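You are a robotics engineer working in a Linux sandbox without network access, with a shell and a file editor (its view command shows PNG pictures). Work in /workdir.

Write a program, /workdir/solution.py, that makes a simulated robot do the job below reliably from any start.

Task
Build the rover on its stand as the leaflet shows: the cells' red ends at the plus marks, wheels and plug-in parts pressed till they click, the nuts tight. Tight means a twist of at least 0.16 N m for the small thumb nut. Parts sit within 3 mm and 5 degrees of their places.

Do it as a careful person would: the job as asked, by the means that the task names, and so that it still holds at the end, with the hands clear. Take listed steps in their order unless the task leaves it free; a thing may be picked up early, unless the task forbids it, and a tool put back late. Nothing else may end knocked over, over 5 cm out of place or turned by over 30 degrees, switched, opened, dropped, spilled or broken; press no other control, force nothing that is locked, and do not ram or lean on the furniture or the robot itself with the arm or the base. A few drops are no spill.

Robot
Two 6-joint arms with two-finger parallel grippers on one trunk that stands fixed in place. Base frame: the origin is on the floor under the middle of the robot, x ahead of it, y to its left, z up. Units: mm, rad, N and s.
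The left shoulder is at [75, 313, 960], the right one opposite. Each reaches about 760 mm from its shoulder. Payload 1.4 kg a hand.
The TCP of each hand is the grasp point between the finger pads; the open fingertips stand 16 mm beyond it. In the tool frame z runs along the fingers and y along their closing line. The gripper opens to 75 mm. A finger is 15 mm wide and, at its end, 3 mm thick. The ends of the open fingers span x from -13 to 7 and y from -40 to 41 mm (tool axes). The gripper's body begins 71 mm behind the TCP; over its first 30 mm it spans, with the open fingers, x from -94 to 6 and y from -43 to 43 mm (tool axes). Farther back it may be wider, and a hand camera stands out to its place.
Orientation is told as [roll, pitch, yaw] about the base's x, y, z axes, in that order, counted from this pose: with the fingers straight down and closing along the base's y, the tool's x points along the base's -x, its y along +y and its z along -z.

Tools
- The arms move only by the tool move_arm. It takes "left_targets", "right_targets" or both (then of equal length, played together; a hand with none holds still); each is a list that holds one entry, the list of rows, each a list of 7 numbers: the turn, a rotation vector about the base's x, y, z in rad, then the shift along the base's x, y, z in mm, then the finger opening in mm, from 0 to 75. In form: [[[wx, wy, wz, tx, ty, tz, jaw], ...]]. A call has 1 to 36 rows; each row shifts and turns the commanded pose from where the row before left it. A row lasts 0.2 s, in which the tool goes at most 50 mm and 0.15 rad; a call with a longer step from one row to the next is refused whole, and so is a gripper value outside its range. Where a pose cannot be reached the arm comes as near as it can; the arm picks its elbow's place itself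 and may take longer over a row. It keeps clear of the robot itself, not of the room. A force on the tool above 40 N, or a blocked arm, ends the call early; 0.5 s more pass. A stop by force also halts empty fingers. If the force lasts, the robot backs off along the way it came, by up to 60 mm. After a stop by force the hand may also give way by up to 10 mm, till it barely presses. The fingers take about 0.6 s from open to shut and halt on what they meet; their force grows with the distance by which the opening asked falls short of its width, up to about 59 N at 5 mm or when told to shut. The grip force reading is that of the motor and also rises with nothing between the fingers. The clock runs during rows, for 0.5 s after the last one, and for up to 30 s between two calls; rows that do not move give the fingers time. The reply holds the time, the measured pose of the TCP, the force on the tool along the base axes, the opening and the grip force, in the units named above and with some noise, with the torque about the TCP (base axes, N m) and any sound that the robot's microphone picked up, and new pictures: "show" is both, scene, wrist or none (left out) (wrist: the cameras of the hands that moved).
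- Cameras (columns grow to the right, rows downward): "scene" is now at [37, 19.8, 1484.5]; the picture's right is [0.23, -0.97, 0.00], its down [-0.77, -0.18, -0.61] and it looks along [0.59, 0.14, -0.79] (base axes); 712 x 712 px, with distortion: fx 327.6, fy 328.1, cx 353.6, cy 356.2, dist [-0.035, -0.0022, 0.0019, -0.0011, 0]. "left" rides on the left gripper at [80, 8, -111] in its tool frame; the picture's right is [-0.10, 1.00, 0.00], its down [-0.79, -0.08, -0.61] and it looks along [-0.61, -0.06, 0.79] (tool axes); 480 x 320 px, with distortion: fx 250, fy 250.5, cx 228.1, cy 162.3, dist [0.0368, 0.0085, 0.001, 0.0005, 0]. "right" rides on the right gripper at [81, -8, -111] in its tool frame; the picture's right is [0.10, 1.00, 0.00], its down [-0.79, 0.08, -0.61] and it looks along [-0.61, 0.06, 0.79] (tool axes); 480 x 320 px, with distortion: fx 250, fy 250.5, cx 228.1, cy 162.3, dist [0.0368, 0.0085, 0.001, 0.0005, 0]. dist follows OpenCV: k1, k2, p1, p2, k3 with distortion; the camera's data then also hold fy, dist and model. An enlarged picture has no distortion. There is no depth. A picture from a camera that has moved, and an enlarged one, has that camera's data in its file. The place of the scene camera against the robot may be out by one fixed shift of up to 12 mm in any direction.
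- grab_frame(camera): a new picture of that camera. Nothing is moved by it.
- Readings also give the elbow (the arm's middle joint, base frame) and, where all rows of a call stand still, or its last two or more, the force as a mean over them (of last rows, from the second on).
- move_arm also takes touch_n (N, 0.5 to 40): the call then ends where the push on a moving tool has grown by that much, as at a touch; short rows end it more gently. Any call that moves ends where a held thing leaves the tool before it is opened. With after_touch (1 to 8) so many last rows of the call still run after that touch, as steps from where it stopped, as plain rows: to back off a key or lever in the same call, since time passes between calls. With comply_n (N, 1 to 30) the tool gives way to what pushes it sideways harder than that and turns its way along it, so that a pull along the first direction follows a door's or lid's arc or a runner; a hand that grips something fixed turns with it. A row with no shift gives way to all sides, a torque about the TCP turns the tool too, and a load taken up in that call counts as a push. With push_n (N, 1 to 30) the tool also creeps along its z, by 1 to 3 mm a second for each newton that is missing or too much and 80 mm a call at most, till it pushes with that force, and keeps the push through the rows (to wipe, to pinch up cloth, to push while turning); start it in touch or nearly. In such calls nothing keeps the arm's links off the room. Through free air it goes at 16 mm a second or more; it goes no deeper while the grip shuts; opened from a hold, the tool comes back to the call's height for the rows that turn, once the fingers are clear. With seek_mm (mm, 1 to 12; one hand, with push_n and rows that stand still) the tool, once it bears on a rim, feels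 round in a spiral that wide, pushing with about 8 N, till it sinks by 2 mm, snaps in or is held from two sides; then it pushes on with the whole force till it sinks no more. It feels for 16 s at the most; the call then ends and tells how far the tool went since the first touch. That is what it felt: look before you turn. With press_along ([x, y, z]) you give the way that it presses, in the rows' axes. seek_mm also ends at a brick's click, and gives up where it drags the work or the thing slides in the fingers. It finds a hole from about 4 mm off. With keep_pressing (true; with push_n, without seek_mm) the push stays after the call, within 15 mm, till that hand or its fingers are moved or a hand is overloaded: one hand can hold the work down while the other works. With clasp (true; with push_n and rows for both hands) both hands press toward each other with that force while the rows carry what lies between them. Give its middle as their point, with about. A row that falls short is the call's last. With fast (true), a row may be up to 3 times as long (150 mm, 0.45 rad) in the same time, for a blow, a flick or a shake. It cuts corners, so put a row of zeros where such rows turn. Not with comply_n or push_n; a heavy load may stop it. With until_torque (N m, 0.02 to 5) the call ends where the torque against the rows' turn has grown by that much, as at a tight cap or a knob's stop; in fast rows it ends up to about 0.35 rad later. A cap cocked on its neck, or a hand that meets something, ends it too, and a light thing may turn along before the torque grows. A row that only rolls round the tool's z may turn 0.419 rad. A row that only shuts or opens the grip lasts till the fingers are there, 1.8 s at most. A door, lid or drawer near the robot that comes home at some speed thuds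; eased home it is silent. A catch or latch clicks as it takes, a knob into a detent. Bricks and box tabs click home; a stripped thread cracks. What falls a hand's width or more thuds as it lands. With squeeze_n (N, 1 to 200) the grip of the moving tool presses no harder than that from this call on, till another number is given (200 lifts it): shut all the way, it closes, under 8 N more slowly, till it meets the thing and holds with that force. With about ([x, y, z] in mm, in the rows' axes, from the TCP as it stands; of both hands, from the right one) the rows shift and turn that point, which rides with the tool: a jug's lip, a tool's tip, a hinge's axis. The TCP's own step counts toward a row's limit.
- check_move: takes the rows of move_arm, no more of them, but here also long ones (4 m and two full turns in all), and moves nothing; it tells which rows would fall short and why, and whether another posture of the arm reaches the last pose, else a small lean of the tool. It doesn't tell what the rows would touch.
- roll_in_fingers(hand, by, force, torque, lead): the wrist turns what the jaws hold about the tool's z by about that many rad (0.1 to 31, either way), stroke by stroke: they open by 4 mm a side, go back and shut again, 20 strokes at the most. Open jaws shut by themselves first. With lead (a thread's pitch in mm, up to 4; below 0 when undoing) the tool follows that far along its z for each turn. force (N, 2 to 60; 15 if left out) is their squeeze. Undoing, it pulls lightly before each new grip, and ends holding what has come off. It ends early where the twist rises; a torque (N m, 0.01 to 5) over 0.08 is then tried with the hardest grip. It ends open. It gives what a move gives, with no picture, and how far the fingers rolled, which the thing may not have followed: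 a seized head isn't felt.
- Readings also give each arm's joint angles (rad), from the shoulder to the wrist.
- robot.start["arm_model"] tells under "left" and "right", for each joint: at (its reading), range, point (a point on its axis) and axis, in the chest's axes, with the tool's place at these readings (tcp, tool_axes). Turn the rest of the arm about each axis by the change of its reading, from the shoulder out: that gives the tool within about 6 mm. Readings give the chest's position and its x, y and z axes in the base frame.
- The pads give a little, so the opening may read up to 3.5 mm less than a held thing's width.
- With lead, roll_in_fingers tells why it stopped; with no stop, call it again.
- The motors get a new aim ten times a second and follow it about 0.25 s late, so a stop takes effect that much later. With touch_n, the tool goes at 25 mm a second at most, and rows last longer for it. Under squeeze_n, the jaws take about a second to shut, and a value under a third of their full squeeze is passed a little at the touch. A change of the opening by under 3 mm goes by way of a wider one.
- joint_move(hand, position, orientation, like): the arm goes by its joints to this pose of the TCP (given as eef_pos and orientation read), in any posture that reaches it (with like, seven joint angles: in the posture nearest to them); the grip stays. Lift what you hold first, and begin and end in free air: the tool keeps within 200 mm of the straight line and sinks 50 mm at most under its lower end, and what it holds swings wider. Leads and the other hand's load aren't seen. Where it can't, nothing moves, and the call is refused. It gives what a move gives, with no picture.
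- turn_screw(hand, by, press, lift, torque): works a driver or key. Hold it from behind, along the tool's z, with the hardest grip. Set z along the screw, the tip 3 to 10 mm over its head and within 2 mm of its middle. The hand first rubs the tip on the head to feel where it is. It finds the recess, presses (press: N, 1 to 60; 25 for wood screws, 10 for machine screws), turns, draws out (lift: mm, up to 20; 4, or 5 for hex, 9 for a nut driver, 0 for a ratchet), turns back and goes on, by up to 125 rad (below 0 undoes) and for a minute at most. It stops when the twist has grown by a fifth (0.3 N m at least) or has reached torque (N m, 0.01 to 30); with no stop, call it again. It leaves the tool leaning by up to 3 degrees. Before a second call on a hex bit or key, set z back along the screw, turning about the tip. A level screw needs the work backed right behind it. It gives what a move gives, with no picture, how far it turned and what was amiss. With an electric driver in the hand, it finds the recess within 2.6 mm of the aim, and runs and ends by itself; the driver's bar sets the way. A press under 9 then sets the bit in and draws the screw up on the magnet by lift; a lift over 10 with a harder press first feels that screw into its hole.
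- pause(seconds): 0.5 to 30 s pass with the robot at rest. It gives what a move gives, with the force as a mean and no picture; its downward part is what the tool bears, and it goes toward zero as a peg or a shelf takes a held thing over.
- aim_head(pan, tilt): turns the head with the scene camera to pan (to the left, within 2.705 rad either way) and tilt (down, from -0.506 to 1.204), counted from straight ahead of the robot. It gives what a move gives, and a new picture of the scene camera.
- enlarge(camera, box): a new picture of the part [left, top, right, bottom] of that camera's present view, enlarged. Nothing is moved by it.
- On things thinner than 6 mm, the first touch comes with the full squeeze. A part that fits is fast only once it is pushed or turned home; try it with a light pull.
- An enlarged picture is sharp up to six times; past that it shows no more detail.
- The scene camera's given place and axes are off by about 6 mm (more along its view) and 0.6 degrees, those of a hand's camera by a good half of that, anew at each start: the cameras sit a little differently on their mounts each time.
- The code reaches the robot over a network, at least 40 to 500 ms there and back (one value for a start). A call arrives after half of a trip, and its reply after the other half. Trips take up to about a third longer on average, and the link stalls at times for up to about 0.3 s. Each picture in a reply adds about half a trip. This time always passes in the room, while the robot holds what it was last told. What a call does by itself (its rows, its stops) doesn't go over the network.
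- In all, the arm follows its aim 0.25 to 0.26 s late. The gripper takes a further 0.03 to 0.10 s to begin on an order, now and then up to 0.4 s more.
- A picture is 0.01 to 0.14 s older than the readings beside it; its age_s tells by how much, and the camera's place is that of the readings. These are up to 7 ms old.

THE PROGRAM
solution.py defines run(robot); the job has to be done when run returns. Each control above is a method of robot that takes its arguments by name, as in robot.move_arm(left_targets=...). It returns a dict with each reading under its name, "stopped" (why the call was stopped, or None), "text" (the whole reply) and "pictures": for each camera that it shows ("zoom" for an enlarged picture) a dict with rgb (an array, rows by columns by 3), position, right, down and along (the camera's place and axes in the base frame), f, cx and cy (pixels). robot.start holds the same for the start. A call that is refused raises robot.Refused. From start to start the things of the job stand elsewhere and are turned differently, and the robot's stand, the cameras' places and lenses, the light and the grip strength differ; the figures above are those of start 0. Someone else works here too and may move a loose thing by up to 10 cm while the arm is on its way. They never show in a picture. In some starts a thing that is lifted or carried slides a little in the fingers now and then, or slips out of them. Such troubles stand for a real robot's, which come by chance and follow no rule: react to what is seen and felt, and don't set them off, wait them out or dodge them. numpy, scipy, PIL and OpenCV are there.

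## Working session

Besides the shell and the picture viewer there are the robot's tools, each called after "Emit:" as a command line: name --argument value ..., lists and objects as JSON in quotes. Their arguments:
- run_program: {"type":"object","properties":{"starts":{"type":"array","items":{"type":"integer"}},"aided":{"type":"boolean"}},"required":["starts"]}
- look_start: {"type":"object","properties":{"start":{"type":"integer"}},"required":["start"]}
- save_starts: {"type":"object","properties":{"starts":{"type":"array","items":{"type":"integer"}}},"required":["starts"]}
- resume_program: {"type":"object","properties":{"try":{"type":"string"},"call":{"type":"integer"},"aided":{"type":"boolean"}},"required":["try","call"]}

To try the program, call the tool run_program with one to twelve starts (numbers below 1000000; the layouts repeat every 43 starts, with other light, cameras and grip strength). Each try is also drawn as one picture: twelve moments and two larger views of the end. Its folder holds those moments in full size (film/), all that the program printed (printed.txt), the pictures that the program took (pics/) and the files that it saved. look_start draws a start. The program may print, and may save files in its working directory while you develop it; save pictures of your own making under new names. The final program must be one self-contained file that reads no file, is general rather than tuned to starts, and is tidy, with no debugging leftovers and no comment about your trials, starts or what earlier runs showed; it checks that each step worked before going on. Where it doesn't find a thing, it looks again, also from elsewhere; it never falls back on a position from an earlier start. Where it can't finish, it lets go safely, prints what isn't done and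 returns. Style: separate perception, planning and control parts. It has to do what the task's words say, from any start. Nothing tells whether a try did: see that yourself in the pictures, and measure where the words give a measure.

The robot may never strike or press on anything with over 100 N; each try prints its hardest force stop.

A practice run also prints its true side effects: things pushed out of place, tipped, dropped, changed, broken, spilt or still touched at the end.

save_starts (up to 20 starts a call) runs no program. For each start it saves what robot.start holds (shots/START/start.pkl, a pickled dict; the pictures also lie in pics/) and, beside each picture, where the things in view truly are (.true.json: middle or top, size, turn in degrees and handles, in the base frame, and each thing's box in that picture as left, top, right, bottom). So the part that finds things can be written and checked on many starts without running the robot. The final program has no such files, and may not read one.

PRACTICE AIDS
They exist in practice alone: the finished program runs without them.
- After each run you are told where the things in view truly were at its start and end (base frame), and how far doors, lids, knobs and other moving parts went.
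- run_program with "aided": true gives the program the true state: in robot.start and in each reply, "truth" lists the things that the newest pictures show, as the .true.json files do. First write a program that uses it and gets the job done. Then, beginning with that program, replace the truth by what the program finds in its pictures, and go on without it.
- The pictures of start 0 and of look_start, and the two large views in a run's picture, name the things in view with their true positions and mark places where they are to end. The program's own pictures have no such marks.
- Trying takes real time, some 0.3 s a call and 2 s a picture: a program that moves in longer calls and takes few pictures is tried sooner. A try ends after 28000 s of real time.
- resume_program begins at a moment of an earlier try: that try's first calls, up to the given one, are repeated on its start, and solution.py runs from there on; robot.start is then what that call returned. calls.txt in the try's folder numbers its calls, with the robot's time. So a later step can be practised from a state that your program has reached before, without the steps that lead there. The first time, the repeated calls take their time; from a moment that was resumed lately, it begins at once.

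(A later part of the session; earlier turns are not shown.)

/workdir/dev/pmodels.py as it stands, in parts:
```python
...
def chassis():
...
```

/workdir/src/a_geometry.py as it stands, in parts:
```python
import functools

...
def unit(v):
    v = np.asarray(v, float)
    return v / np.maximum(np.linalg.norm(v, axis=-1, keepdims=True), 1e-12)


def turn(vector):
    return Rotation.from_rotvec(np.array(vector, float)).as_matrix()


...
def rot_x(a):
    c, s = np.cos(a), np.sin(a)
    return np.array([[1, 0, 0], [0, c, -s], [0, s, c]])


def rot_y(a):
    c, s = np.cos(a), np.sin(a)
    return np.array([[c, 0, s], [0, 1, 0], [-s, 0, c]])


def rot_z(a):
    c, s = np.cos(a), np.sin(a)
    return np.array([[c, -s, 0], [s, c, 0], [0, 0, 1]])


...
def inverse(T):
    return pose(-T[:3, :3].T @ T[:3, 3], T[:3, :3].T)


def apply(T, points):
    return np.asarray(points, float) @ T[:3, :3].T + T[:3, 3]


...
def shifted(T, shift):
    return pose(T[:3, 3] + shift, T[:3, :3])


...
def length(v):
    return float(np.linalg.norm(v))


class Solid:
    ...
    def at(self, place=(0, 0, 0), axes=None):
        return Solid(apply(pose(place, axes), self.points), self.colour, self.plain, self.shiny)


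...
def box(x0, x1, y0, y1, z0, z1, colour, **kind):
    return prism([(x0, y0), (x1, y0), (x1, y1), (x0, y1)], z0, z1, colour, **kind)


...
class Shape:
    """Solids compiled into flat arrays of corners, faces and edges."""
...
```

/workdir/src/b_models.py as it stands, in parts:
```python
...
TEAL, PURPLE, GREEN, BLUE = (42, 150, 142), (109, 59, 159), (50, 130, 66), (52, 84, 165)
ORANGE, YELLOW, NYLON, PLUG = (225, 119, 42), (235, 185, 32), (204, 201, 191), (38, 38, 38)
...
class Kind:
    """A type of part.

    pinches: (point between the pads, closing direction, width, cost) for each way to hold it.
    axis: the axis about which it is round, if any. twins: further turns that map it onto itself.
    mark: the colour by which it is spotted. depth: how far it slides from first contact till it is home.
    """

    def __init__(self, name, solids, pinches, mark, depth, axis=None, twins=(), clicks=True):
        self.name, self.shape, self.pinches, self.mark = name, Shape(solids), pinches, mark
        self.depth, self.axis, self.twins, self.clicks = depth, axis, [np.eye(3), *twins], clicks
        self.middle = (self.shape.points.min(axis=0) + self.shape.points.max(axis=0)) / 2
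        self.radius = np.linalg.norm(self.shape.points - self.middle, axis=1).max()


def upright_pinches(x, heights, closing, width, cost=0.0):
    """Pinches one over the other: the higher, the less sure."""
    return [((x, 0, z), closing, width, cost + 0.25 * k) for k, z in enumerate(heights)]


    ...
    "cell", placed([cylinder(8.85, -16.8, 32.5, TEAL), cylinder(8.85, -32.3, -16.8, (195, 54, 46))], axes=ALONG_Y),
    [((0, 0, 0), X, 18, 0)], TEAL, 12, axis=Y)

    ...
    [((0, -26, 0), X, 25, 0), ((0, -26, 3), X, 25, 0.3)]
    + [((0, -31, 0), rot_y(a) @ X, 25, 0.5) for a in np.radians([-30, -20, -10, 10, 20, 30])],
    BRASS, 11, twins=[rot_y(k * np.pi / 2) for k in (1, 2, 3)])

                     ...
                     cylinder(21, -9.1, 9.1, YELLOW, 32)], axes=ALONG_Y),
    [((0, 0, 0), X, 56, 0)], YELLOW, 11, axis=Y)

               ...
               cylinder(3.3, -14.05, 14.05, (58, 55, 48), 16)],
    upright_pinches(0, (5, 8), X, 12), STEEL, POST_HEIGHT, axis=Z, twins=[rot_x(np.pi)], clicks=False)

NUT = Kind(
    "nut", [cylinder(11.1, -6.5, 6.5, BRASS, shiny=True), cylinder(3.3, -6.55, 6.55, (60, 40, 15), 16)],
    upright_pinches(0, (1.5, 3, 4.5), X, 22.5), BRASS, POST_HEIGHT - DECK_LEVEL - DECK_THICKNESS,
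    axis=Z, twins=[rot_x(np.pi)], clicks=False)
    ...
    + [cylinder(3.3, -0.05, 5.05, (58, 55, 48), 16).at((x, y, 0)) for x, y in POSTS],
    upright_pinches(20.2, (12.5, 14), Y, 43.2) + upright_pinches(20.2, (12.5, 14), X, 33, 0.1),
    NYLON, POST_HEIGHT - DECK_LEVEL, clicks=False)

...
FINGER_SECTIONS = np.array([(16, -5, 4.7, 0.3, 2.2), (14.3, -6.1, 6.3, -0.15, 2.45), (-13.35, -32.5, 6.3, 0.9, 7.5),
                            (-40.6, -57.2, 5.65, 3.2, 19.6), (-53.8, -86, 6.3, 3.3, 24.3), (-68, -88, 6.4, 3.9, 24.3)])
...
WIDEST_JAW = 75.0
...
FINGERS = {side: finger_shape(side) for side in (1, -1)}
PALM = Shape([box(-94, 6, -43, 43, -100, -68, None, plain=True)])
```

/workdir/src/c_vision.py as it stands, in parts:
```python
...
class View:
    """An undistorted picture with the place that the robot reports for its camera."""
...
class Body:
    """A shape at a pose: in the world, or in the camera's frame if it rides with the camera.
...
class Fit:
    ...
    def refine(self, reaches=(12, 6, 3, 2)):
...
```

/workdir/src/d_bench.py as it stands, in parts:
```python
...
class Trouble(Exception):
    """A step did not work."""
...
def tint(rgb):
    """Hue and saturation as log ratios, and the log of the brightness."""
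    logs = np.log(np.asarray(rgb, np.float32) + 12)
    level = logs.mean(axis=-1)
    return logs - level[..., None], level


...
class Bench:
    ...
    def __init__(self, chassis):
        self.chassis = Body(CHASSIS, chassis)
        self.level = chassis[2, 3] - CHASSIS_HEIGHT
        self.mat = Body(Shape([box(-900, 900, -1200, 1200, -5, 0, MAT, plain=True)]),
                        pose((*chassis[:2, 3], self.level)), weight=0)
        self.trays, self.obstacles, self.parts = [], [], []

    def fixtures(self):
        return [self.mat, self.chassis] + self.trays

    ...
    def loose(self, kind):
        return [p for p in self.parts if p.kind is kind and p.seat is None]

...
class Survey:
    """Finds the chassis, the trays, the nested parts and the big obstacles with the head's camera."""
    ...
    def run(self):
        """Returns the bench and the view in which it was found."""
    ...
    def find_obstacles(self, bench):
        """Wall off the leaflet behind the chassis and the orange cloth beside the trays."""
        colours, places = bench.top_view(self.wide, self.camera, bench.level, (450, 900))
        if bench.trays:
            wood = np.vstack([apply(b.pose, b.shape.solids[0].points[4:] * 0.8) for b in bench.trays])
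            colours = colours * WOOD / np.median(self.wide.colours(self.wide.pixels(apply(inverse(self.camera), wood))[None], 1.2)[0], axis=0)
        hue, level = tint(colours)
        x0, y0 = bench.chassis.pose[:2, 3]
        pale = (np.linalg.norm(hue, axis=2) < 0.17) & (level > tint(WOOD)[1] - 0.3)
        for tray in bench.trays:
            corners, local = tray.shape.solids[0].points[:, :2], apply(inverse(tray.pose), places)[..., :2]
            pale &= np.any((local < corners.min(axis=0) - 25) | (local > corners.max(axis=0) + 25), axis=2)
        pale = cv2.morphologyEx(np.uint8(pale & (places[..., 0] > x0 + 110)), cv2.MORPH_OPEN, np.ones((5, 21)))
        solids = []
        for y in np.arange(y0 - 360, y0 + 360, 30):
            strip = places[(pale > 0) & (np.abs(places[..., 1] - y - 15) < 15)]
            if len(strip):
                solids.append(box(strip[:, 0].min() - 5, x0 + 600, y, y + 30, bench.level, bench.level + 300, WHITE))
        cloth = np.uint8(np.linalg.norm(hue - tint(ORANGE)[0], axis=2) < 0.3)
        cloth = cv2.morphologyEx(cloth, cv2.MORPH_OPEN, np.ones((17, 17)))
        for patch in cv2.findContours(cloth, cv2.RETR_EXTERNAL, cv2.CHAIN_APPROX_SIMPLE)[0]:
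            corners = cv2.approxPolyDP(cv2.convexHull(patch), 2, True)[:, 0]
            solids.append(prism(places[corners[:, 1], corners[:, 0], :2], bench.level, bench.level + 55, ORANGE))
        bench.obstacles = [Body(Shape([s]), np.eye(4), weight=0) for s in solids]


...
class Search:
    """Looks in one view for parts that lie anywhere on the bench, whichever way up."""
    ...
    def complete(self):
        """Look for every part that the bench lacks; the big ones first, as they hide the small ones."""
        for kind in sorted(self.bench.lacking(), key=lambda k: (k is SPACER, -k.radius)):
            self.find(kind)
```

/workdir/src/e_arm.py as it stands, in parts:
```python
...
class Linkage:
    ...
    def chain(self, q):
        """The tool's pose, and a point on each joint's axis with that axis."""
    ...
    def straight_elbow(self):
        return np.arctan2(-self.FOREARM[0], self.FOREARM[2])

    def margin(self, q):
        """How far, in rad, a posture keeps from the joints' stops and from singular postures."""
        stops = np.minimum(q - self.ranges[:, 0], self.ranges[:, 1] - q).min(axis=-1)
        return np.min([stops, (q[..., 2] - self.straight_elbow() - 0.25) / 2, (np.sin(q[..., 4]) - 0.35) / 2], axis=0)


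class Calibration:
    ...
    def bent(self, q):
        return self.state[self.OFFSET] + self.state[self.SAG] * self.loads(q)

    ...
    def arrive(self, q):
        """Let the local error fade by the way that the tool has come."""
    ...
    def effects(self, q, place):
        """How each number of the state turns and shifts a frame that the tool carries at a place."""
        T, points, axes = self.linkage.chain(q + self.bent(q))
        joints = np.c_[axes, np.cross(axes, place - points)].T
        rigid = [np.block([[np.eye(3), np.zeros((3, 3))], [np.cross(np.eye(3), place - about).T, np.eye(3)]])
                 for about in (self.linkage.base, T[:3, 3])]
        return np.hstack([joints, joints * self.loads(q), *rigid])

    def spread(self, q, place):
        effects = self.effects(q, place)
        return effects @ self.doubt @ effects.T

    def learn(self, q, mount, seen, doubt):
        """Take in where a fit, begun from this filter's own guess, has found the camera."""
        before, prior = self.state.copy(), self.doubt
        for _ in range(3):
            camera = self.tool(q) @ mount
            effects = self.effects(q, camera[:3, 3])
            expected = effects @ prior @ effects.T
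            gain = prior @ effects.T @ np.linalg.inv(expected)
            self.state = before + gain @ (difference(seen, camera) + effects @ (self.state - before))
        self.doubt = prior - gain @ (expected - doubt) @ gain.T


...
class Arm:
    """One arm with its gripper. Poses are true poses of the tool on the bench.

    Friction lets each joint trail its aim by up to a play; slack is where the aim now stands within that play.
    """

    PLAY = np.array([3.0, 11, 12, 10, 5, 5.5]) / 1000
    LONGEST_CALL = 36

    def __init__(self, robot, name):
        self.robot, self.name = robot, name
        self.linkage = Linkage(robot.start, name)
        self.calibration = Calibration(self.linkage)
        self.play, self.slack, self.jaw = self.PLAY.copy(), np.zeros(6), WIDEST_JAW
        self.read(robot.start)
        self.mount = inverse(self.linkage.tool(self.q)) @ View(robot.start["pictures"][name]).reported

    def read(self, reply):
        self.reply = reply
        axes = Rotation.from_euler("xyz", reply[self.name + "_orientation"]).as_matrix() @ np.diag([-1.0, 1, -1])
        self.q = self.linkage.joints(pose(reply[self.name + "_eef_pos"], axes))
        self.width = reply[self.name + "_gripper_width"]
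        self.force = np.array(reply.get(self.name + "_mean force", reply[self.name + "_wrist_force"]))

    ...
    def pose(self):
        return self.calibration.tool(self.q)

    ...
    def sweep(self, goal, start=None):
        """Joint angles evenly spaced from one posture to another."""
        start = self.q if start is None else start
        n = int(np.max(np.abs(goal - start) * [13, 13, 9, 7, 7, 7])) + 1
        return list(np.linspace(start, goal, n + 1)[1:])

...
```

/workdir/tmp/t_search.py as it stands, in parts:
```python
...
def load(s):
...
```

```bash
cd /workdir; python3 - <<'E'
s=open('src/e_arm.py').read()
s=s.replace("""        T, points, axes = self.linkage.chain(q + self.bent(q))
        joints = np.c_[axes, np.cross(axes, place - points)].T
        rigid = [np.block([[np.eye(3), np.zeros((3, 3))], [np.cross(np.eye(3), place - about).T, np.eye(3)]])
                 for about in (self.linkage.base, T[:3, 3])]
""","""        T, points, axes = self.linkage.chain(q + self.bent(q))
        base = self.base()
        points, axes = apply(base, points), axes @ base[:3, :3].T
        joints = np.c_[axes, np.cross(axes, place - points)].T
        rigid = [np.block([[np.eye(3), np.zeros((3, 3))], [np.cross(np.eye(3), place - about).T, np.eye(3)]])
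                 for about in (points[0], apply(base, T[:3, 3]))]
""")
s=s.replace("""        self.doubt = prior - gain @ (expected - doubt) @ gain.T
""","""        gained = np.linalg.inv(doubt) - np.linalg.inv(expected) + np.diag([1e2] * 3 + [1e-3] * 3)
        noise = 3 * np.linalg.inv(gained) + spread(0.1, 0.3)
        self.doubt = prior - prior @ effects.T @ np.linalg.inv(expected + noise) @ effects @ prior
""")
s=s.replace("""        self.read(robot.start)
""","""        self.load = self.hold = None
        self.read(robot.start)
""")
s=s.replace("""    Friction lets each joint""","""    load is the part that it holds, and hold that part's pose in the tool frame.
    Friction lets each joint""")
open('src/e_arm.py','w').write(s)
E
cat > src/f_eyes.py <<'E'
from e_arm import *


# ======================================================================
# Perception: looking with the hands' cameras
# ======================================================================

def spun_like(kind, at, like):
    """The pose of a part, spun about its axis if it is round, so that it comes nearest to another pose."""
    if kind.axis is None:
        return at
    tilt = Rotation.align_vectors([at[:3, :3] @ kind.axis], [like[:3, :3] @ kind.axis])[0].as_matrix()
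    return pose(at[:3, 3], tilt @ like[:3, :3])


class Eyes:
    """Keeps the bench, the held parts and the arms' calibrations up to date."""

    BACKDROP = Shape([box(-3000, 3000, -3000, 3000, 1000, 1001, (125, 120, 100), plain=True, shiny=True)])

    def __init__(self, robot):
        self.robot, self.survey = robot, Survey(robot)
        self.bench, view = self.survey.run()
        Search(view, self.survey.camera, self.bench).complete()

    def pictures(self, arm, focus=None):
        """The view of a hand's camera, and an enlargement round some points in the camera's frame."""
        reply = self.robot.grab_frame(camera=arm.name)
        views = [View(reply["pictures"][arm.name])]
        if focus is not None:
            pixels, size = views[0].pixels(focus), views[0].size
            span = size * np.clip(np.max((np.ptp(pixels, axis=0) + 50) / size), 0.33, 0.6)
            corner = np.clip((pixels.min(axis=0) + pixels.max(axis=0) - span) / 2, 0, size - span)
            reply = self.robot.enlarge(camera=arm.name, box=[int(v) for v in (*corner, *(corner + span))])
            views.append(View(reply["pictures"]["zoom"]))
        if arm.name + "_eef_pos" in reply:
            arm.read(reply)
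        arm.calibration.arrive(arm.q)
        return views

    @staticmethod
    def hand(arm, frame, riding, weight=0):
        """The fingers and the palm as bodies; frame is the tool's pose."""
        return [Body(FINGERS[s], frame @ pose((0, s * arm.width / 2, 0)), riding=riding, weight=weight)
                for s in (1, -1)] + [Body(PALM, frame, riding=riding, weight=0)]

    def find_mount(self, arm, doubt):
        """Tell from the fingers where the camera sits on the hand; returns the doubt that is left."""
        view = self.pictures(arm)[0]
        bodies = self.hand(arm, np.eye(4), False, 1) + [Body(self.BACKDROP, arm.mount, weight=0)]
        fit = Fit([view], arm.mount, doubt, bodies).refine((20, 12, 6, 3))
        if fit.eye.support < 0.5:
            return doubt
        arm.mount = fit.camera
        return 2 * fit.eye.doubt

    def look(self, arm, part=None, freedom=None):
        """Fit the camera, and one part within a spread if given. Returns that part's fitted body, on the bench."""
        riding = part is not None and part is arm.load
        seen = inverse(arm.mount) @ arm.hold if riding else None if part is None else inverse(arm.pose @ arm.mount) @ part.pose
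        views = self.pictures(arm, None if part is None else apply(seen, part.shape.points))
        camera = arm.pose @ arm.mount
        expected = arm.calibration.spread(arm.q, camera[:3, 3])
        bodies = [Body(b.shape, b.pose, weight=b.weight if b in self.bench.fixtures() else 0.5)
                  for b in self.bench.bodies([part, arm.load])] + self.hand(arm, inverse(arm.mount), True)
        body = None
        if riding:
            frame = np.kron(np.eye(2), arm.mount[:3, :3].T)
            body = Body(part.shape, seen, frame @ freedom @ frame.T, riding=True)
        elif part is not None:
            body = Body(part.shape, part.pose, freedom)
        if arm.load is not None and not riding:
            bodies.append(Body(arm.load.shape, inverse(arm.mount) @ arm.hold, riding=True, weight=0))
        bodies += [body] * (body is not None)
        coarse = Fit(views[:1], camera, expected, bodies)
        reach = 3 * views[0].f * np.sqrt(np.trace(expected[:3, :3]) + np.trace(expected[3:, 3:]) / 200 ** 2) / 1.7
        coarse.slide(np.clip(reach, 10, 45)).refine((16, 12, 6) if reach > 16 else (8, 4))
        fit = Fit(views, camera, expected, bodies)
        fit.priors, fit.eye.pose = coarse.priors, coarse.camera
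        fit.refine((6, 4, 3, 2))
        self.last = fit
        if fit.eye.support < 0.35 or fit.eye.count < 40:
            raise Trouble(f"the {arm.name} hand's camera does not make out the bench")
        arm.calibration.learn(arm.q, arm.mount, fit.camera, fit.eye.doubt)
        if riding:
            body.pose = fit.camera @ body.pose
        return body
E
cat > src/g_plan.py <<'E'
from f_eyes import *


# ======================================================================
# Planning: which hand takes a part, how, and along which way
# ======================================================================

def lattice(corners, pace):
    """Points that cover a quadrilateral."""
    a, b, c, d = np.asarray(corners, float)
    u, v = (np.linspace(0, 1, int(max(length(p), length(q)) / pace) + 2) for p, q in ((b - a, c - d), (d - a, c - b)))
    u, v = u[:, None, None], v[None, :, None]
    return ((1 - u) * (1 - v) * a + u * (1 - v) * b + u * v * c + (1 - u) * v * d).reshape(-1, 3)


def block_skin(x0, x1, y0, y1, z0, z1, pace):
    ring = [(x0, y0), (x1, y0), (x1, y1), (x0, y1)]
    sides = [[(*a, z0), (*b, z0), (*b, z1), (*a, z1)] for a, b in zip(ring, ring[1:] + ring[:1])]
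    return np.vstack([lattice(face, pace) for face in sides + [[(*p, z1) for p in ring]]])


@functools.cache
def hand_skin():
    """Points on the shut hand, how each moves as the jaws open, and the gap that it should keep from things."""
    finger = np.vstack([lattice([(a[1], a[k], a[0]), (a[2], a[k], a[0]), (b[2], b[k], b[0]), (b[1], b[k], b[0])], 5 if b[0] > -20 else 12)
                        for a, b in zip(FINGER_SECTIONS, FINGER_SECTIONS[1:]) for k in (3, 4)])
    rigid = np.vstack([block_skin(-94, 6, -43, 43, -100, -70, 16), block_skin(-94, 25, -50, 50, -200, -105, 30),
                       block_skin(20, 96, -24, 24, -135, -97, 16)])
    points = np.vstack([finger, finger * [1, -1, 1], rigid])
    opening = np.repeat([0.5, -0.5, 0], [len(finger), len(finger), len(rigid)])[:, None] * Y
    return points, opening, np.interp(-points[:, 2], [-10, 70], [2.5, 8])


def hand_points(opening):
    points, slide, _ = hand_skin()
    return points + slide * np.asarray(opening)[..., None, None]


class Terrain:
    """A map of the heights on the bench, in cells of 1 mm."""

    GAPS, HALF = (0, 1, 2, 3, 5, 8, 16), np.array([400, 750])

    def __init__(self, bench, without=()):
        self.corner = bench.chassis.pose[:2, 3] - self.HALF
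        heights = np.full(2 * self.HALF, bench.level, np.float32)
        solids = [apply(body.pose, solid.points) for body in bench.bodies([bench.mat, *without]) + bench.obstacles
                  for solid in body.shape.solids]
        for points in sorted(solids, key=lambda p: p[:, 2].max()):
            outline = cv2.convexHull(np.int32((points[:, :2] - self.corner)[:, ::-1] * 16))
            cv2.fillConvexPoly(heights, outline, points[:, 2].max(), shift=4)
        self.maps = []
        for gap in range(self.GAPS[-1] + 1):
            self.maps += [heights] * (gap in self.GAPS)
            heights = cv2.dilate(heights, cv2.getStructuringElement(cv2.MORPH_RECT if gap % 2 else cv2.MORPH_CROSS, (3, 3)))
        self.maps = np.stack(self.maps, axis=-1)

    def heights(self, points):
        """The greatest heights within each of the gaps round some points."""
        cell = np.clip(np.rint(points[..., :2] - self.corner).astype(int), 0, 2 * self.HALF - 1)
        return self.maps[cell[..., 0], cell[..., 1]]

    def clearance(self, points):
        return np.minimum(np.float32(self.GAPS), np.float32(points[..., 2:]) - self.heights(points)).max(axis=-1)

    def headroom(self, points):
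        """How far some points stand above all that is near them."""
        return (points[..., 2] - self.heights(points)[..., -1]).min(axis=-1)


class Grasps:
    """The ways to hold a kind of part: the tool's pose in the part's frame, the width and a cost for each."""

    def __init__(self, kind):
        tools, widths, costs = [], [], []
        for point, closing, width, cost in kind.pinches:
            skin = hand_points(width + 1.5)
            start = unit(np.cross(closing, np.cross(closing, Z)))
            for pitch, sign, (bite, loss) in itertools.product(np.radians(np.arange(0, 360, 7.5)), (1, -1), kind.bites):
                along = turn(closing * pitch) @ start
                axes = np.c_[np.cross(sign * closing, along), sign * closing, along]
                tool = pose(point - bite * along, axes)
                depth = apply(tool, skin) @ kind.shape.planes[:, :3].T + kind.shape.planes[:, 3]
                if np.maximum.reduceat(depth, [a for a, _ in kind.shape.face_ranges], axis=1).min() > 0.2:
                    tools.append(tool)
                    widths.append(width)
                    costs.append(cost + loss)
        self.tools, self.widths, self.costs = np.array(tools), np.array(widths), np.array(costs)
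        spins = [np.eye(3)] if kind.axis is None else [turn(kind.axis * a) for a in np.radians(np.arange(0, 360, 10))]
        self.turns = np.array([pose(axes=twin @ spin) for twin in kind.twins for spin in spins])


grasps_of = functools.cache(Grasps)


class Stance:
    """The best way for one arm to have each grasp on a part at one pose."""

    PLAY = ((6.0, 0.0), (4.0, 0.2), (2.5, 0.6))

    def __init__(self, arm, kind, at, terrain, entry=Z, grasps=None, releasing=False):
        grasps = grasps or grasps_of(kind)
        self.arm, self.entry = arm, entry
        parts = at @ grasps.turns
        tools = parts[None] @ grasps.tools[:, None]
        costs, openings = np.full(tools.shape[:2], np.inf), np.zeros(tools.shape[:2])
        chosen = np.nonzero((tools[..., 2, 2] < -0.5) & (np.abs(tools[..., 2, 1]) < 0.65))
        away = tools[chosen].copy()
        away[:, :3, 3] += 20 * entry + 45 * Z
        margin = np.minimum(*(arm.linkage.margin(arm.calibration.joints(T)) for T in (tools[chosen], away)))
        chosen, margin = tuple(c[margin > 0.04] for c in chosen), margin[margin > 0.04]
        T, widths = tools[chosen], grasps.widths[chosen[0]]
        view = -(T[:, 2, :3] @ arm.mount[:3, 2])
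        posture = (0.5 * np.maximum(0.25 / margin - 1, 0) + 1.5 * (1 + T[:, 2, 2]) + 6 * T[:, 2, 1] ** 2
                   + 3 * np.maximum(0.6 - view, 0))
        for play, loss in self.PLAY:
            opening = np.minimum(widths + 2 * play * (0.7 if releasing else 1), WIDEST_JAW)
            points = hand_points(opening) @ np.swapaxes(T[:, :3, :3], 1, 2) + T[:, None, :3, 3]
            share = (terrain.clearance(points) / hand_skin()[2]).min(axis=1, initial=1)
            cost = np.where(share > 0.3, posture + loss + 6 * (1 - share) ** 2, np.inf)
            better = cost < costs[chosen]
            costs[chosen], openings[chosen] = np.minimum(cost, costs[chosen]), np.where(better, opening, openings[chosen])
        best, each = costs.argmin(axis=1), np.arange(len(costs))
        self.costs, self.openings, self.tools, self.parts = costs[each, best], openings[each, best], tools[each, best], parts[best]
E
sed -i 's/^import functools$/import functools\nimport itertools/' src/a_geometry.py
python3 - <<'E'
s=open('/workdir/src/b_models.py').read()
s=s.replace("""    def __init__(self, name, solids, pinches, mark, depth, axis=None, twins=(), clicks=True):
        self.name, self.shape, self.pinches, self.mark = name, Shape(solids), pinches, mark
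""","""    def __init__(self, name, solids, pinches, mark, depth, axis=None, twins=(), clicks=True, bites=((11, 0),)):
        self.name, self.shape, self.pinches, self.mark, self.bites = name, Shape(solids), pinches, mark, bites
""")
s=s.replace("""    axis: the axis about""","""    bites: (how far beyond the TCP that point lies, cost).
    axis: the axis about""")
s=s.replace("""[((0, 0, 0), X, 56, 0)], YELLOW, 11, axis=Y)""","""[((0, 0, 0), X, 56, 0)], YELLOW, 11, axis=Y, bites=((5, 0), (11, 0.5)))""")
s=s.replace("""twins=[rot_x(np.pi)], clicks=False)

NUT""","""twins=[rot_x(np.pi)], clicks=False,
    bites=((9, 0), (11.5, 0.1), (14, 0.8)))

NUT""")
s=s.replace("""[((0, 0, 0), X, 18, 0)], TEAL, 12, axis=Y)""","""[((0, 0, 0), X, 18, 0)], TEAL, 12, axis=Y, bites=((11, 0), (13, 0.5)))""")
open('/workdir/src/b_models.py','w').write(s)
E
cat > tmp/truthbench.py <<'E'
import sys,pickle,json,glob; sys.path[:0]=['dev','src']
from g_plan import *
np.set_printoptions(precision=1,suppress=True,linewidth=200)
if __name__=='__main__':
    for s in (0,4):
        for f in sorted(glob.glob(f'shots/{s}/pics/*scene*.true.json')):
            d=json.load(open(f)); d=d if isinstance(d,list) else d.get('things',d)
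            for t in d: print(s,t['name'],t['centre'],t['yaw'],t.get('tilt'))
E
python3 tmp/truthbench.py | cut -c1-90
```

```text
0 gear motor [578.0, 241.0, 762.0] -92.0 90
0 gear motor [430.0, -94.0, 762.0] -89.0 90
0 spacer [539.0, 327.0, 764.0] 66.0 0
0 spacer [617.0, 326.0, 764.0] -12.0 0
0 spacer [390.0, 364.0, 746.0] -93.0 90
0 rover deck [612.0, -198.0, 769.0] -90.0 0
0 rover cell [446.0, 350.0, 759.0] -91.0 9
0 rover cell [501.0, 348.0, 759.0] -91.0 9
0 ball caster [378.0, 35.0, 753.0] 147.0 0
0 line sensor [507.0, 223.0, 760.0] -91.0 0
0 drive wheel [584.0, 357.0, 778.0] 179.0 90
0 drive wheel [446.0, -220.0, 778.0] -180.0 90
0 small thumb nut [500.0, -65.0, 756.0] -90.0 0
0 small thumb nut [500.0, -125.0, 756.0] -90.0 0
0 small thumb nut [500.0, -185.0, 756.0] -90.0 0
0 control module [557.0, -75.0, 760.0] -90.0 0
4 gear motor [465.0, 115.0, 762.0] -91.0 90
4 gear motor [303.0, -235.0, 762.0] -90.0 90
4 spacer [529.0, 193.0, 764.0] -163.0 0
4 spacer [611.0, 219.0, 754.0] 125.0 0
4 spacer [565.0, 216.0, 764.0] -173.0 0
4 rover deck [481.0, -345.0, 769.0] -92.0 0
4 rover cell [331.0, 220.0, 759.0] -90.0 9
4 rover cell [386.0, 220.0, 759.0] -90.0 9
4 ball caster [610.0, -42.0, 753.0] 102.0 0
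4 line sensor [279.0, 222.0, 755.0] 174.0 19
4 drive wheel [469.0, 230.0, 778.0] -180.0 90
4 drive wheel [315.0, -361.0, 778.0] 178.0 90
4 small thumb nut [374.0, -208.0, 756.0] -92.0 0
4 small thumb nut [372.0, -268.0, 756.0] -92.0 0
4 small thumb nut [370.0, -328.0, 756.0] -92.0 0
4 control module [267.0, -430.0, 751.0] -155.0 5
```

```bash
cd /workdir; cat >> src/g_plan.py <<'E'


class Carry:
    """The cheapest way to take a part from one pose to another with one grasp; a stance for each arm at both."""

    def __init__(self, kind, takes, leaves):
        grasps = grasps_of(kind)
        costs = np.array([a.costs + b.costs + grasps.costs for a, b in zip(takes, leaves)])
        hand, k = np.unravel_index(costs.argmin(), costs.shape)
        take, leave = takes[hand], leaves[hand]
        self.cost, self.arm, self.entry = costs[hand, k], take.arm, leave.entry
        self.grasp, self.width = grasps.tools[k], grasps.widths[k]
        self.start, self.opening = take.parts[k], take.openings[k]
        self.goal, self.release = leave.parts[k], leave.openings[k]
        self.part = self.seat = None


class Planner:
    """Chooses the next carry for a seat: straight there if it can, else to a better place on the bench."""

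    REGRASP = 4.0

    def __init__(self, bench, arms):
        self.bench, self.arms = bench, arms

    def stances(self, kind, at, terrain, **options):
        return [Stance(arm, kind, at, terrain, **options) for arm in self.arms]

    def next_carry(self, seat):
        kind = seat.kind
        parts = self.bench.loose(kind)
        seats = [s for s in STEPS[STEPS.index(seat):] if s.kind is kind][:len(parts)]
        takes = [self.stances(kind, p.pose, Terrain(self.bench, [p])) for p in parts]
        terrain = Terrain(self.bench)
        leaves = [self.stances(kind, self.bench.chassis.pose @ s.pose, terrain, entry=self.bench.chassis.pose[:3, :3] @ s.entry,
                               releasing=True) for s in seats]
        carries = [[Carry(kind, take, leave) for take in takes] for leave in leaves]
        k = min(itertools.permutations(range(len(parts)), len(seats)),
                key=lambda order: sum(min(row[k].cost, 12) for row, k in zip(carries, order)))[0]
        carry = carries[0][k]
        carry.seat = seat
        least = min(np.min(s.costs + grasps_of(kind).costs) for s in leaves[0]) + min(np.min(s.costs) for s in takes[k])
        if not np.isfinite(least):
            raise Trouble(f"no hand can get at the {kind.name} or its place")
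        if carry.cost > least + self.REGRASP:
            carry = min(carry, self.detour(parts[k], takes[k], leaves[0]), key=lambda c: c.cost)
        if not np.isfinite(carry.cost):
            raise Trouble(f"no way is found to bring the {kind.name} to its place")
        carry.part = parts[k]
        return carry

    def free_places(self, part, terrain):
        """Level places with room round them, in easy reach of the left, both or the right arm."""
        bench, room = self.bench, part.kind.radius + 14
        x0, y0 = bench.chassis.pose[:2, 3]
        spots = np.array([(x, y, 0) for x in np.arange(bench.front + room + 10, x0 + 130, 10) for y in np.arange(y0 - 480, y0 + 480, 10)])
        ring = np.array([(r * np.cos(a), r * np.sin(a), 0) for r in np.linspace(0, room, 5) for a in np.arange(12) * np.pi / 6])
        heights = terrain.heights(spots[:, None] + ring)[..., 4]
        spots[:, 2] = heights.max(axis=1)
        spots = spots[(np.ptp(heights, axis=1) < 1) & (spots[:, 2] < bench.level + BOARD_HEIGHT + 1)]
        crowding = np.clip(terrain.heights(spots[:, None] + 3 * ring)[..., -1] - spots[:, 2:], 0, 40).mean(axis=1)
        return [spots[np.argmin(np.hypot(spots[:, 0] - 400, spots[:, 1] - y) + 8 * crowding)] for y in (260, 0, -260)] if len(spots) else []

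    def detour(self, part, takes, leaves):
        """The first carry of the cheapest chain that rests the part once or twice on its way."""
        kind, terrain = part.kind, Terrain(self.bench, [part])
        stops = []
        for place, rest in itertools.product(self.free_places(part, terrain), steady_turns(kind)):
            upright = kind.axis is not None and abs(rest[2] @ kind.axis) > 0.99
            for yaw in [0] if upright else np.radians(np.arange(0, 360 if len(kind.twins) == 1 else 180, 45)):
                axes = rot_z(yaw) @ rest
                at = pose(place - axes @ kind.middle - Z * ((kind.shape.points - kind.middle) @ axes[2]).min(), axes)
                stops.append(self.stances(kind, at, terrain))
        onward = [Carry(kind, stop, leaves).cost for stop in stops]
        onward = [min([cost] + [Carry(kind, stop, other).cost + self.REGRASP + later for other, later in zip(stops, onward)])
                  for stop, cost in zip(stops, onward)]
        carries = [Carry(kind, takes, stop) for stop in stops]
        for carry, later in zip(carries, onward):
            carry.cost += self.REGRASP + later
        return min(carries, key=lambda c: c.cost, default=Carry(kind, takes, leaves))


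def steady_turns(kind):
    """The resting turns in which a part may be put down: as it is mounted, or a spacer on its side."""
    return [np.eye(3)] + [rot_y(np.pi / 2)] * (kind is SPACER)


def carried_points(arm, opening=None):
    """Points on the hand and on what it holds, in the tool frame."""
    points = hand_points(arm.width if opening is None else opening)
    return points if arm.load is None else np.vstack([points, apply(arm.hold, arm.load.shape.points)])


def above(arm, tool, terrain, least, room=18):
    """A pose at least some way over a tool pose, at which the hand and its load stand clear of the bench."""
    for rise in np.arange(least, least + 100, 4):
        lifted = shifted(tool, rise * Z)
        if terrain.headroom(apply(lifted, carried_points(arm))) > room:
            return lifted
    return shifted(tool, (least + 30) * Z)


def route(arm, goal, terrain):
    """Joint angles that lead to a posture over everything on the bench."""
    points, best = carried_points(arm, max(arm.width, arm.jaw)), None
    for lift, fold in ((0, 0), (0.05, 0), (0.1, 0), (0.17, 0.03), (0.26, 0.08), (0.4, 0.25), (0.6, 0.5)):
        up = np.array([0, -lift, fold, 0, 0, 0])
        path = arm.sweep(arm.q + up) + arm.sweep(goal + up, arm.q + up) + arm.sweep(goal, goal + up) if lift else arm.sweep(goal)
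        room = np.array([terrain.headroom(apply(arm.calibration.tool(q), points)) for q in [arm.q] + path])
        steps = np.arange(len(room))
        wanted = np.minimum(np.minimum(room[0] - 3 + 5 * steps, room[-1] - 3 + 5 * steps[::-1]), 35)
        shortfall = np.max(wanted - room)
        if best is None or shortfall < best[0]:
            best = shortfall, path, room.min() - min(room[0], room[-1], 8)
        if shortfall <= 0:
            break
    if best[2] < -4:
        raise Trouble("no free way is found for the arm")
    return best[1]
E
python3 - <<'E'
s=open('/workdir/src/d_bench.py').read()
s=s.replace("""        self.trays, self.obstacles, self.parts = [], [], []
""","""        self.trays, self.obstacles, self.parts = [], [], []
        self.front = chassis[0, 3] - 110
""")
s=s.replace("""        x0, y0 = bench.chassis.pose[:2, 3]
        pale =""","""        x0, y0 = bench.chassis.pose[:2, 3]
        green = (np.linalg.norm(hue - tint(MAT)[0], axis=2) < 0.2) & (np.abs(places[..., 1] - y0) < 400)
        bench.front = np.min(places[green.sum(axis=1) > 50, 0, 0], initial=bench.front)
        pale =""")
open('/workdir/src/d_bench.py','w').write(s)
E
cat > tmp/t_plan.py <<'E'
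import sys; sys.path[:0]=['dev','src','tmp']
from t_search import *
from g_plan import *
def describe(c):
    a,b=c.start@c.grasp,c.goal@c.grasp; d=lambda T:(int(np.degrees(np.arccos(-T[2,2]))),int(np.degrees(np.arcsin(T[2,1]))),int(np.degrees(np.arcsin(-T[2,:3]@c.arm.mount[:3,2]))),round(float(c.arm.linkage.margin(c.arm.calibration.joints(T))),2))
    return f"{c.arm.name[0]} {c.cost:.1f} w{c.width:.0f} +{c.opening-c.width:.0f} +{c.release-c.width:.0f} {d(a)} {d(b)}"+('' if c.seat else f' -> {c.goal[:3,3].round()}')
if __name__=='__main__':
  for s in map(int,sys.argv[1:]):
    view,cam,bench,T=load(s); Search(view,cam,bench).complete()
    class R: start=pickle.load(open(f'shots/{s}/start.pkl','rb'))
    arms=[Arm(R,n) for n in('left','right')]; P=Planner(bench,arms); print(s,bench.chassis.pose[:3,3],bench.front)
    for seat in STEPS:
        for _ in range(4):
            t=time.time()
            try: c=P.next_carry(seat)
            except (Trouble,IndexError) as e: print('  ',seat.name,'TROUBLE',e); break
            print('  ',seat.name,describe(c),f'{time.time()-t:.1f}s'); c.part.pose=c.goal; c.part.seat=c.seat
            if c.seat: break
E
export OMP_NUM_THREADS=1; python3 tmp/t_plan.py 0 > tmp/o1.txt 2>&1 & python3 tmp/t_plan.py 4; wait; cat tmp/o1.txt
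```

```text
4 [478.4 -64.9 777.6] 266.3942165931903
   rear cell l 2.0 w18 +12 +6 (22, 0, 29, 0.29) (24, 9, 29, 0.29) 3.6s
   front cell l 0.9 w18 +12 +8 (14, 0, 37, 0.31) (17, 9, 37, 0.3) 1.7s
   line sensor l 0.8 w46 +12 +8 (18, 11, 37, 0.32) (14, 0, 37, 0.32) 0.8s
   caster l 5.9 w27 +12 +8 (45, 0, 7, 0.23) (44, 0, 7, 0.26) 2.5s
   left motor l 6.9 w25 +12 +12 (0, 0, 52, 0.32) (0, 0, 52, 0.33) -> [349. 345. 755.] 4.1s
   left motor l 2.9 w25 +12 +8 (37, 0, 14, 0.32) (37, 0, 14, 0.25) 1.0s
   right motor r 0.1 w25 +12 +8 (7, 0, 59, 0.32) (7, 0, 59, 0.22) 0.7s
   left wheel l 1.0 w56 +12 +6 (14, 0, 37, 0.31) (17, 9, 37, 0.27) 3.5s
   right wheel r 0.0 w56 +12 +8 (0, 0, 52, 0.32) (0, 0, 52, 0.26) 1.8s
   rear spacer l 2.9 w12 +12 +8 (37, 0, 14, 0.25) (37, 0, 14, 0.26) 41.6s
   left spacer l 0.3 w12 +12 +8 (7, 0, 59, 0.32) (7, 0, 59, 0.25) 35.3s
   right spacer l 1.9 w12 +12 +8 (30, 0, 22, 0.27) (29, 0, 22, 0.26) 15.5s
   deck r 0.3 w43 +12 +8 (15, 0, 37, 0.32) (14, 0, 37, 0.3) 1.2s
   rear nut r 1.0 w22 +12 +8 (22, 0, 74, 0.29) (22, 0, 74, 0.22) 29.3s
   left nut r 0.1 w22 +12 +8 (7, 0, 59, 0.3) (7, 0, 59, 0.31) 21.4s
   right nut r 0.0 w22 +12 +8 (0, 0, 52, 0.32) (0, 0, 52, 0.32) 10.7s
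   beacon r 0.4 w21 +12 +8 (22, 0, 74, 0.29) (22, 0, 74, 0.28) 2.2s
   distance sensor r 0.1 w44 +12 +8 (14, 0, 37, 0.32) (14, 0, 37, 0.32) 0.6s
   control module r 0.5 w44 +8 +8 (10, 2, 41, 0.32) (14, 0, 37, 0.28) 0.8s
0 [567.9  64.7 784.9] 361.92076680506466
   rear cell l 2.1 w18 +12 +8 (0, 0, 52, 0.32) (10, -10, 50, 0.11) 2.9s
   front cell l 0.9 w18 +12 +8 (14, 0, 37, 0.31) (17, 10, 37, 0.31) 1.3s
   line sensor l 0.4 w14 +12 +8 (15, 0, 37, 0.31) (14, 0, 37, 0.31) 0.7s
   caster l 0.7 w27 +12 +8 (13, 0, 38, 0.31) (15, 0, 37, 0.31) 3.7s
   left motor TROUBLE no hand can get at the motor or its place
   right motor TROUBLE no hand can get at the motor or its place
   left wheel l 1.1 w56 +12 +8 (10, -10, 50, 0.27) (20, -20, 46, 0.27) 2.3s
   right wheel r 1.8 w56 +12 +8 (22, 0, 74, 0.29) (29, 20, 62, 0.15) 1.5s
   rear spacer l 3.6 w12 +12 +8 (37, 0, 14, 0.27) (37, 0, 14, 0.19) 20.7s
   left spacer l 0.5 w12 +12 +8 (14, 0, 66, 0.31) (14, 0, 67, 0.23) 17.8s
   right spacer l 5.5 w12 +8 +8 (38, 2, 14, 0.32) (52, 0, 74, 0.13) 101.7s
   deck r 5.4 w43 +12 +8 (52, 0, 0, 0.32) (52, 0, 0, 0.23) 0.8s
   rear nut l 4.0 w22 +12 +8 (44, 0, 7, 0.32) (45, 0, 7, 0.32) 16.8s
   left nut l 2.0 w22 +12 +8 (29, 0, 22, 0.28) (30, 0, 22, 0.3) 11.6s
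   right nut r 2.9 w22 +12 +8 (37, 0, 14, 0.27) (37, 0, 14, 0.31) 5.8s
   beacon r 5.5 w21 +12 +8 (52, 0, 0, 0.3) (52, 0, 0, 0.31) 0.8s
   distance sensor r 4.0 w44 +12 +8 (45, 0, 7, 0.3) (45, 0, 7, 0.26) 0.5s
   control module l 6.9 w44 +12 +8 (44, 0, 7, 0.16) (45, 0, 7, 0.3) 2.9s
```

```bash
cd /workdir; python3 - <<'E'
s=open('src/g_plan.py').read()
a=s.index("        solids = [apply(body.pose, solid.points)"); b=s.index("        self.maps = []")
s=s[:a]+"""        for body in bench.bodies([bench.mat, *without]) + bench.obstacles:
            points, planes = apply(body.pose, body.shape.points), body.shape.planes @ inverse(body.pose)
            for (a, b), (c, d) in zip(body.shape.point_ranges, body.shape.face_ranges):
                self.raise_to(heights, points[a:b], planes[c:d])
"""+s[b:]
s=s.replace("""    def heights(self, points):
""","""    def raise_to(self, heights, points, planes):
        \"\"\"Raise the map to the upper side of a convex solid.\"\"\"
        flat = points[:, :2] - self.corner
        low, high = (np.clip(v, 0, heights.shape).astype(int) for v in (flat.min(axis=0), flat.max(axis=0) + 2))
        if np.all(high > low):
            inside = cv2.fillConvexPoly(np.zeros(high - low, np.uint8), cv2.convexHull(np.int32((flat - low)[:, ::-1] * 16)), 1, shift=4)
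            x, y = (np.arange(a, b) + c for a, b, c in zip(low, high, self.corner))
            top = np.full(inside.shape, points[:, 2].max())
            for a, b, c, d in planes[planes[:, 2] > 0.2]:
                top = np.minimum(top, -(a * x[:, None] + b * y + d) / c)
            window = heights[low[0]:high[0], low[1]:high[1]]
            np.maximum(window, top, out=window, where=inside > 0, casting="unsafe")

    def heights(self, points):
""")
s=s.replace("""    def heights(self, points):
        \"\"\"The greatest heights within each of the gaps round some points.\"\"\"
        cell = np.clip(np.rint(points[..., :2] - self.corner).astype(int), 0, 2 * self.HALF - 1)
        return self.maps[cell[..., 0], cell[..., 1]]

    def clearance(self, points):
        return np.minimum(np.float32(self.GAPS), np.float32(points[..., 2:]) - self.heights(points)).max(axis=-1)

    def headroom(self, points):
        \"\"\"How far some points stand above all that is near them.\"\"\"
        return (points[..., 2] - self.heights(points)[..., -1]).min(axis=-1)
""","""    def heights(self, points, gap):
        \"\"\"The greatest heights within a gap round some points.\"\"\"
        x, y = (np.clip((points[..., k] - self.corner[k] + 0.5).astype(int), 0, 2 * self.HALF[k] - 1) for k in (0, 1))
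        return self.maps[gap][x, y]

    def clearance(self, points):
        \"\"\"How far, up to 8 mm, each point is from the things on the bench.\"\"\"
        clear = np.full(points.shape[:-1], 8.0)
        near = points[..., 2] < self.heights(points, 8) + 8
        close = points[near]
        clear[near] = np.max([np.minimum(gap, close[:, 2] - self.heights(close, gap)) for gap in self.GAPS[:-1]], axis=0)
        return clear

    def headroom(self, points):
        \"\"\"How far some points stand above all that is near them.\"\"\"
        return (points[..., 2] - self.heights(points, 16)).min(axis=-1)
""")
s=s.replace("""        self.maps = []
        for gap in range(self.GAPS[-1] + 1):
            self.maps += [heights] * (gap in self.GAPS)
""","""        self.maps = {}
        for gap in range(self.GAPS[-1] + 1):
            if gap in self.GAPS:
                self.maps[gap] = heights
""").replace("""        self.maps = np.stack(self.maps, axis=-1)
""","")
s=s.replace("terrain.heights(spots[:, None] + ring)[..., 4]","terrain.heights(spots[:, None] + ring, 5)").replace("terrain.heights(spots[:, None] + 3 * ring)[..., -1]","terrain.heights(spots[:, None] + 3 * ring, 16)")
s=s.replace("""            for pitch, sign, (bite, loss) in itertools.product(np.radians(np.arange(0, 360, 7.5)), (1, -1), kind.bites):
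""","""            signs = (1, -1) if kind.axis is None else (1,)
            for pitch, sign, (bite, loss) in itertools.product(np.radians(np.arange(0, 360, 7.5)), signs, kind.bites):
""")
a=s.index("    def __init__(self, arm, kind, at, terrain, entry=Z"); b=s.index("class Carry")
s=s[:a]+'''    def __init__(self, arm, kind, at, terrain, entry=Z, grasps=None, releasing=False):
        grasps = grasps or grasps_of(kind)
        self.arm, self.entry = arm, entry
        parts = at @ grasps.turns
        tools = parts[None] @ grasps.tools[:, None]
        postures = self.posture_costs(tools)
        order, each = np.argsort(postures, axis=1), np.arange(len(tools))
        self.costs, self.openings, best = np.full(len(tools), np.inf), np.zeros(len(tools)), order[:, 0].copy()
        for spin, (play, loss) in itertools.product(order.T, self.PLAY):
            open_ = np.flatnonzero(postures[each, spin] + loss < self.costs - 0.1)
            if len(open_):
                opening = np.minimum(grasps.widths[open_] + 2 * play * (0.7 if releasing else 1), WIDEST_JAW)
                costs = postures[open_, spin[open_]] + loss + crowding(tools[open_, spin[open_]], opening, terrain)
                better = costs < self.costs[open_]
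                k = open_[better]
                self.costs[k], self.openings[k], best[k] = costs[better], opening[better], spin[k]
        self.tools, self.parts = tools[each, best], parts[best]

    def posture_costs(self, tools):
        """Best are joints far from their stops, fingers that point down and close level, and a camera that looks down."""
        arm, costs = self.arm, np.full(tools.shape[:-2], np.inf)
        downward = (tools[..., 2, 2] < -0.5) & (np.abs(tools[..., 2, 1]) < 0.65)
        T = tools[downward]
        away = T.copy()
        away[:, :3, 3] += 20 * self.entry + 45 * Z
        margin = np.minimum(*(arm.linkage.margin(arm.calibration.joints(t)) for t in (T, away)))
        view = -(T[:, 2, :3] @ arm.mount[:3, 2])
        costs[downward] = np.where(margin > 0.03, 0.6 * np.maximum(0.16 / np.maximum(margin, 0.03) - 1, 0) + 1.5 * (1 + T[:, 2, 2])
                                   + 6 * T[:, 2, 1] ** 2 + 3 * np.maximum(0.6 - view, 0), np.inf)
        return costs


def crowding(tools, openings, terrain):
    """A cost for how near the hand comes to things at each of some poses."""
    points = hand_points(openings) @ np.swapaxes(tools[:, :3, :3], 1, 2) + tools[:, None, :3, 3]
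    share = (terrain.clearance(points) / hand_skin()[2]).min(axis=1, initial=1)
    return np.where(share > 0.3, 6 * (1 - share) ** 2, np.inf)


'''+s[b:]
s=s.replace("        crowding = np.clip(terrain","        cramped = np.clip(terrain").replace("+ 8 * crowding)","+ 8 * cramped)")
open('src/g_plan.py','w').write(s)
s=open('src/e_arm.py').read()
s=s.replace("""        return np.min([stops, (q[..., 2] - self.straight_elbow() - 0.25) / 2, (np.sin(q[..., 4]) - 0.35) / 2], axis=0)""",
"""        spare = (self.UPPER_ARM + length(self.FOREARM)) * (1 - np.cos((q[..., 2] - self.straight_elbow()) / 2))
        return np.min([stops, spare / 130, (np.sin(q[..., 4]) - 0.35) / 2], axis=0)""").replace("and from singular postures.","and, in like measure, from singular postures.")
open('src/e_arm.py','w').write(s)
s=open('src/b_models.py').read()
s=s.replace("""    + [((0, -31, 0), rot_y(a) @ X, 25, 0.5) for a in np.radians([-30, -20, -10, 10, 20, 30])],
    BRASS, 11, twins=[rot_y(k * np.pi / 2) for k in (1, 2, 3)])""","""    + [((0, -30, 0), rot_y(a) @ X, 25, 0.5) for a in np.radians([-36, -30, -24, -18, -10, 10, 18, 24, 30, 36])],
    BRASS, 11, twins=[rot_y(k * np.pi / 2) for k in (1, 2, 3)], bites=((11, 0), (13.5, 0.5)))""")
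s=s.replace("""upright_pinches(20.2, (12.5, 14), X, 33, 0.1),""","""upright_pinches(20.2, (12.5, 14), X, 33, 0.1)
    + upright_pinches(-26.5, (12.5, 14), Y, 25.2, 1.5),""")
open('src/b_models.py','w').write(s)
E
export OMP_NUM_THREADS=1; python3 tmp/t_plan.py 0 > tmp/o1.txt 2>&1 & python3 tmp/t_plan.py 6; wait; cat tmp/o1.txt
```

```text
6 [516.   21.7 779.7] 307.9996009261407
   rear cell l 0.9 w18 +12 +8 (14, 0, 37, 0.31) (17, 9, 37, 0.32) 0.9s
   front cell l 0.2 w18 +12 +8 (14, 0, 37, 0.31) (14, 0, 37, 0.26) 0.4s
   line sensor l 0.3 w14 +12 +8 (0, 0, 52, 0.32) (0, 0, 52, 0.32) 0.7s
   caster TROUBLE no way is found to bring the caster to its place
   left motor l 1.7 w25 +12 +8 (14, 0, 67, 0.31) (14, 0, 67, 0.15) 3.1s
   right motor r 2.7 w25 +12 +8 (22, 0, 74, 0.22) (22, 0, 74, 0.12) 0.5s
   left wheel l 0.1 w56 +12 +8 (14, 0, 67, 0.31) (14, 0, 67, 0.22) 0.8s
   right wheel r 0.3 w56 +12 +8 (14, 0, 67, 0.31) (15, 0, 67, 0.15) 0.4s
   rear spacer l 2.7 w12 +12 +8 (37, 0, 14, 0.24) (37, 0, 14, 0.31) 3.9s
   left spacer l 7.9 w12 +8 +4 (38, 2, 14, 0.32) (52, 0, 74, 0.13) 15.4s
   right spacer l 0.4 w12 +12 +8 (29, 0, 81, 0.2) (29, 0, 81, 0.23) 1.4s
   deck r 2.4 w33 +12 +8 (22, 0, 74, 0.29) (22, 0, 74, 0.04) 1.2s
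   rear nut l 2.9 w22 +12 +8 (37, 0, 14, 0.31) (37, 0, 14, 0.31) 4.1s
   left nut l 0.6 w22 +12 +8 (22, 0, 74, 0.18) (22, 0, 74, 0.29) 2.9s
   right nut r 0.3 w22 +12 +8 (7, 0, 59, 0.18) (7, 0, 59, 0.11) 1.5s
   beacon r 1.6 w21 +12 +8 (37, 0, 86, 0.13) (37, 0, 86, 0.1) 0.5s
   distance sensor r 1.8 w44 +12 +8 (29, 0, 22, 0.31) (29, 0, 22, 0.3) 0.5s
   control module r 2.7 w44 +12 +8 (37, 0, 14, 0.3) (37, 0, 14, 0.29) 0.7s
0 [567.9  64.7 784.9] 361.92076680506466
   rear cell l 1.4 w18 +12 +8 (0, 0, 52, 0.32) (10, -10, 50, 0.11) 0.6s
   front cell l 0.9 w18 +12 +8 (14, 0, 37, 0.31) (17, 10, 37, 0.32) 0.4s
   line sensor l 0.3 w14 +12 +8 (7, 0, 44, 0.32) (7, 0, 44, 0.32) 0.7s
   caster l 0.6 w27 +12 +8 (13, 0, 38, 0.17) (15, 0, 37, 0.32) 0.6s
   left motor l 10.9 w25 +12 +12 (12, 10, 44, 0.32) (12, 10, 44, 0.32) -> [420. 467. 762.] 4.4s
   left motor l 5.8 w25 +8 +8 (25, 24, 41, 0.32) (25, 24, 41, 0.3) 0.8s
   right motor l 8.9 w25 +12 +8 (34, 17, 22, 0.32) (34, 18, 22, 0.22) 0.5s
   left wheel l 1.0 w56 +12 +8 (10, -10, 50, 0.3) (20, -20, 46, 0.27) 0.8s
   right wheel r 1.5 w56 +12 +8 (7, 0, 59, 0.32) (21, 20, 52, 0.09) 0.4s
   rear spacer l 3.2 w12 +12 +8 (37, 0, 15, 0.25) (37, 0, 14, 0.19) 2.7s
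   left spacer l 0.2 w12 +12 +8 (14, 0, 66, 0.31) (14, 0, 67, 0.25) 1.9s
   right spacer l 4.8 w12 +8 +8 (38, 2, 14, 0.32) (52, 0, 74, 0.13) 12.1s
   deck r 5.1 w43 +12 +8 (52, 0, 0, 0.32) (52, 0, 0, 0.25) 1.1s
   rear nut l 4.0 w22 +12 +8 (44, 0, 7, 0.32) (45, 0, 7, 0.31) 3.2s
   left nut l 1.0 w22 +12 +8 (30, 0, 81, 0.14) (29, 0, 81, 0.26) 2.2s
   right nut r 2.3 w22 +12 +8 (29, 0, 81, 0.27) (30, 0, 81, 0.08) 1.1s
   beacon r 5.5 w21 +12 +8 (52, 0, 0, 0.26) (52, 0, 0, 0.28) 0.4s
   distance sensor r 3.8 w44 +12 +8 (45, 0, 7, 0.3) (45, 0, 7, 0.26) 0.6s
   control module l 4.1 w44 +12 +8 (44, 0, 7, 0.16) (45, 0, 7, 0.3) 0.7s
```

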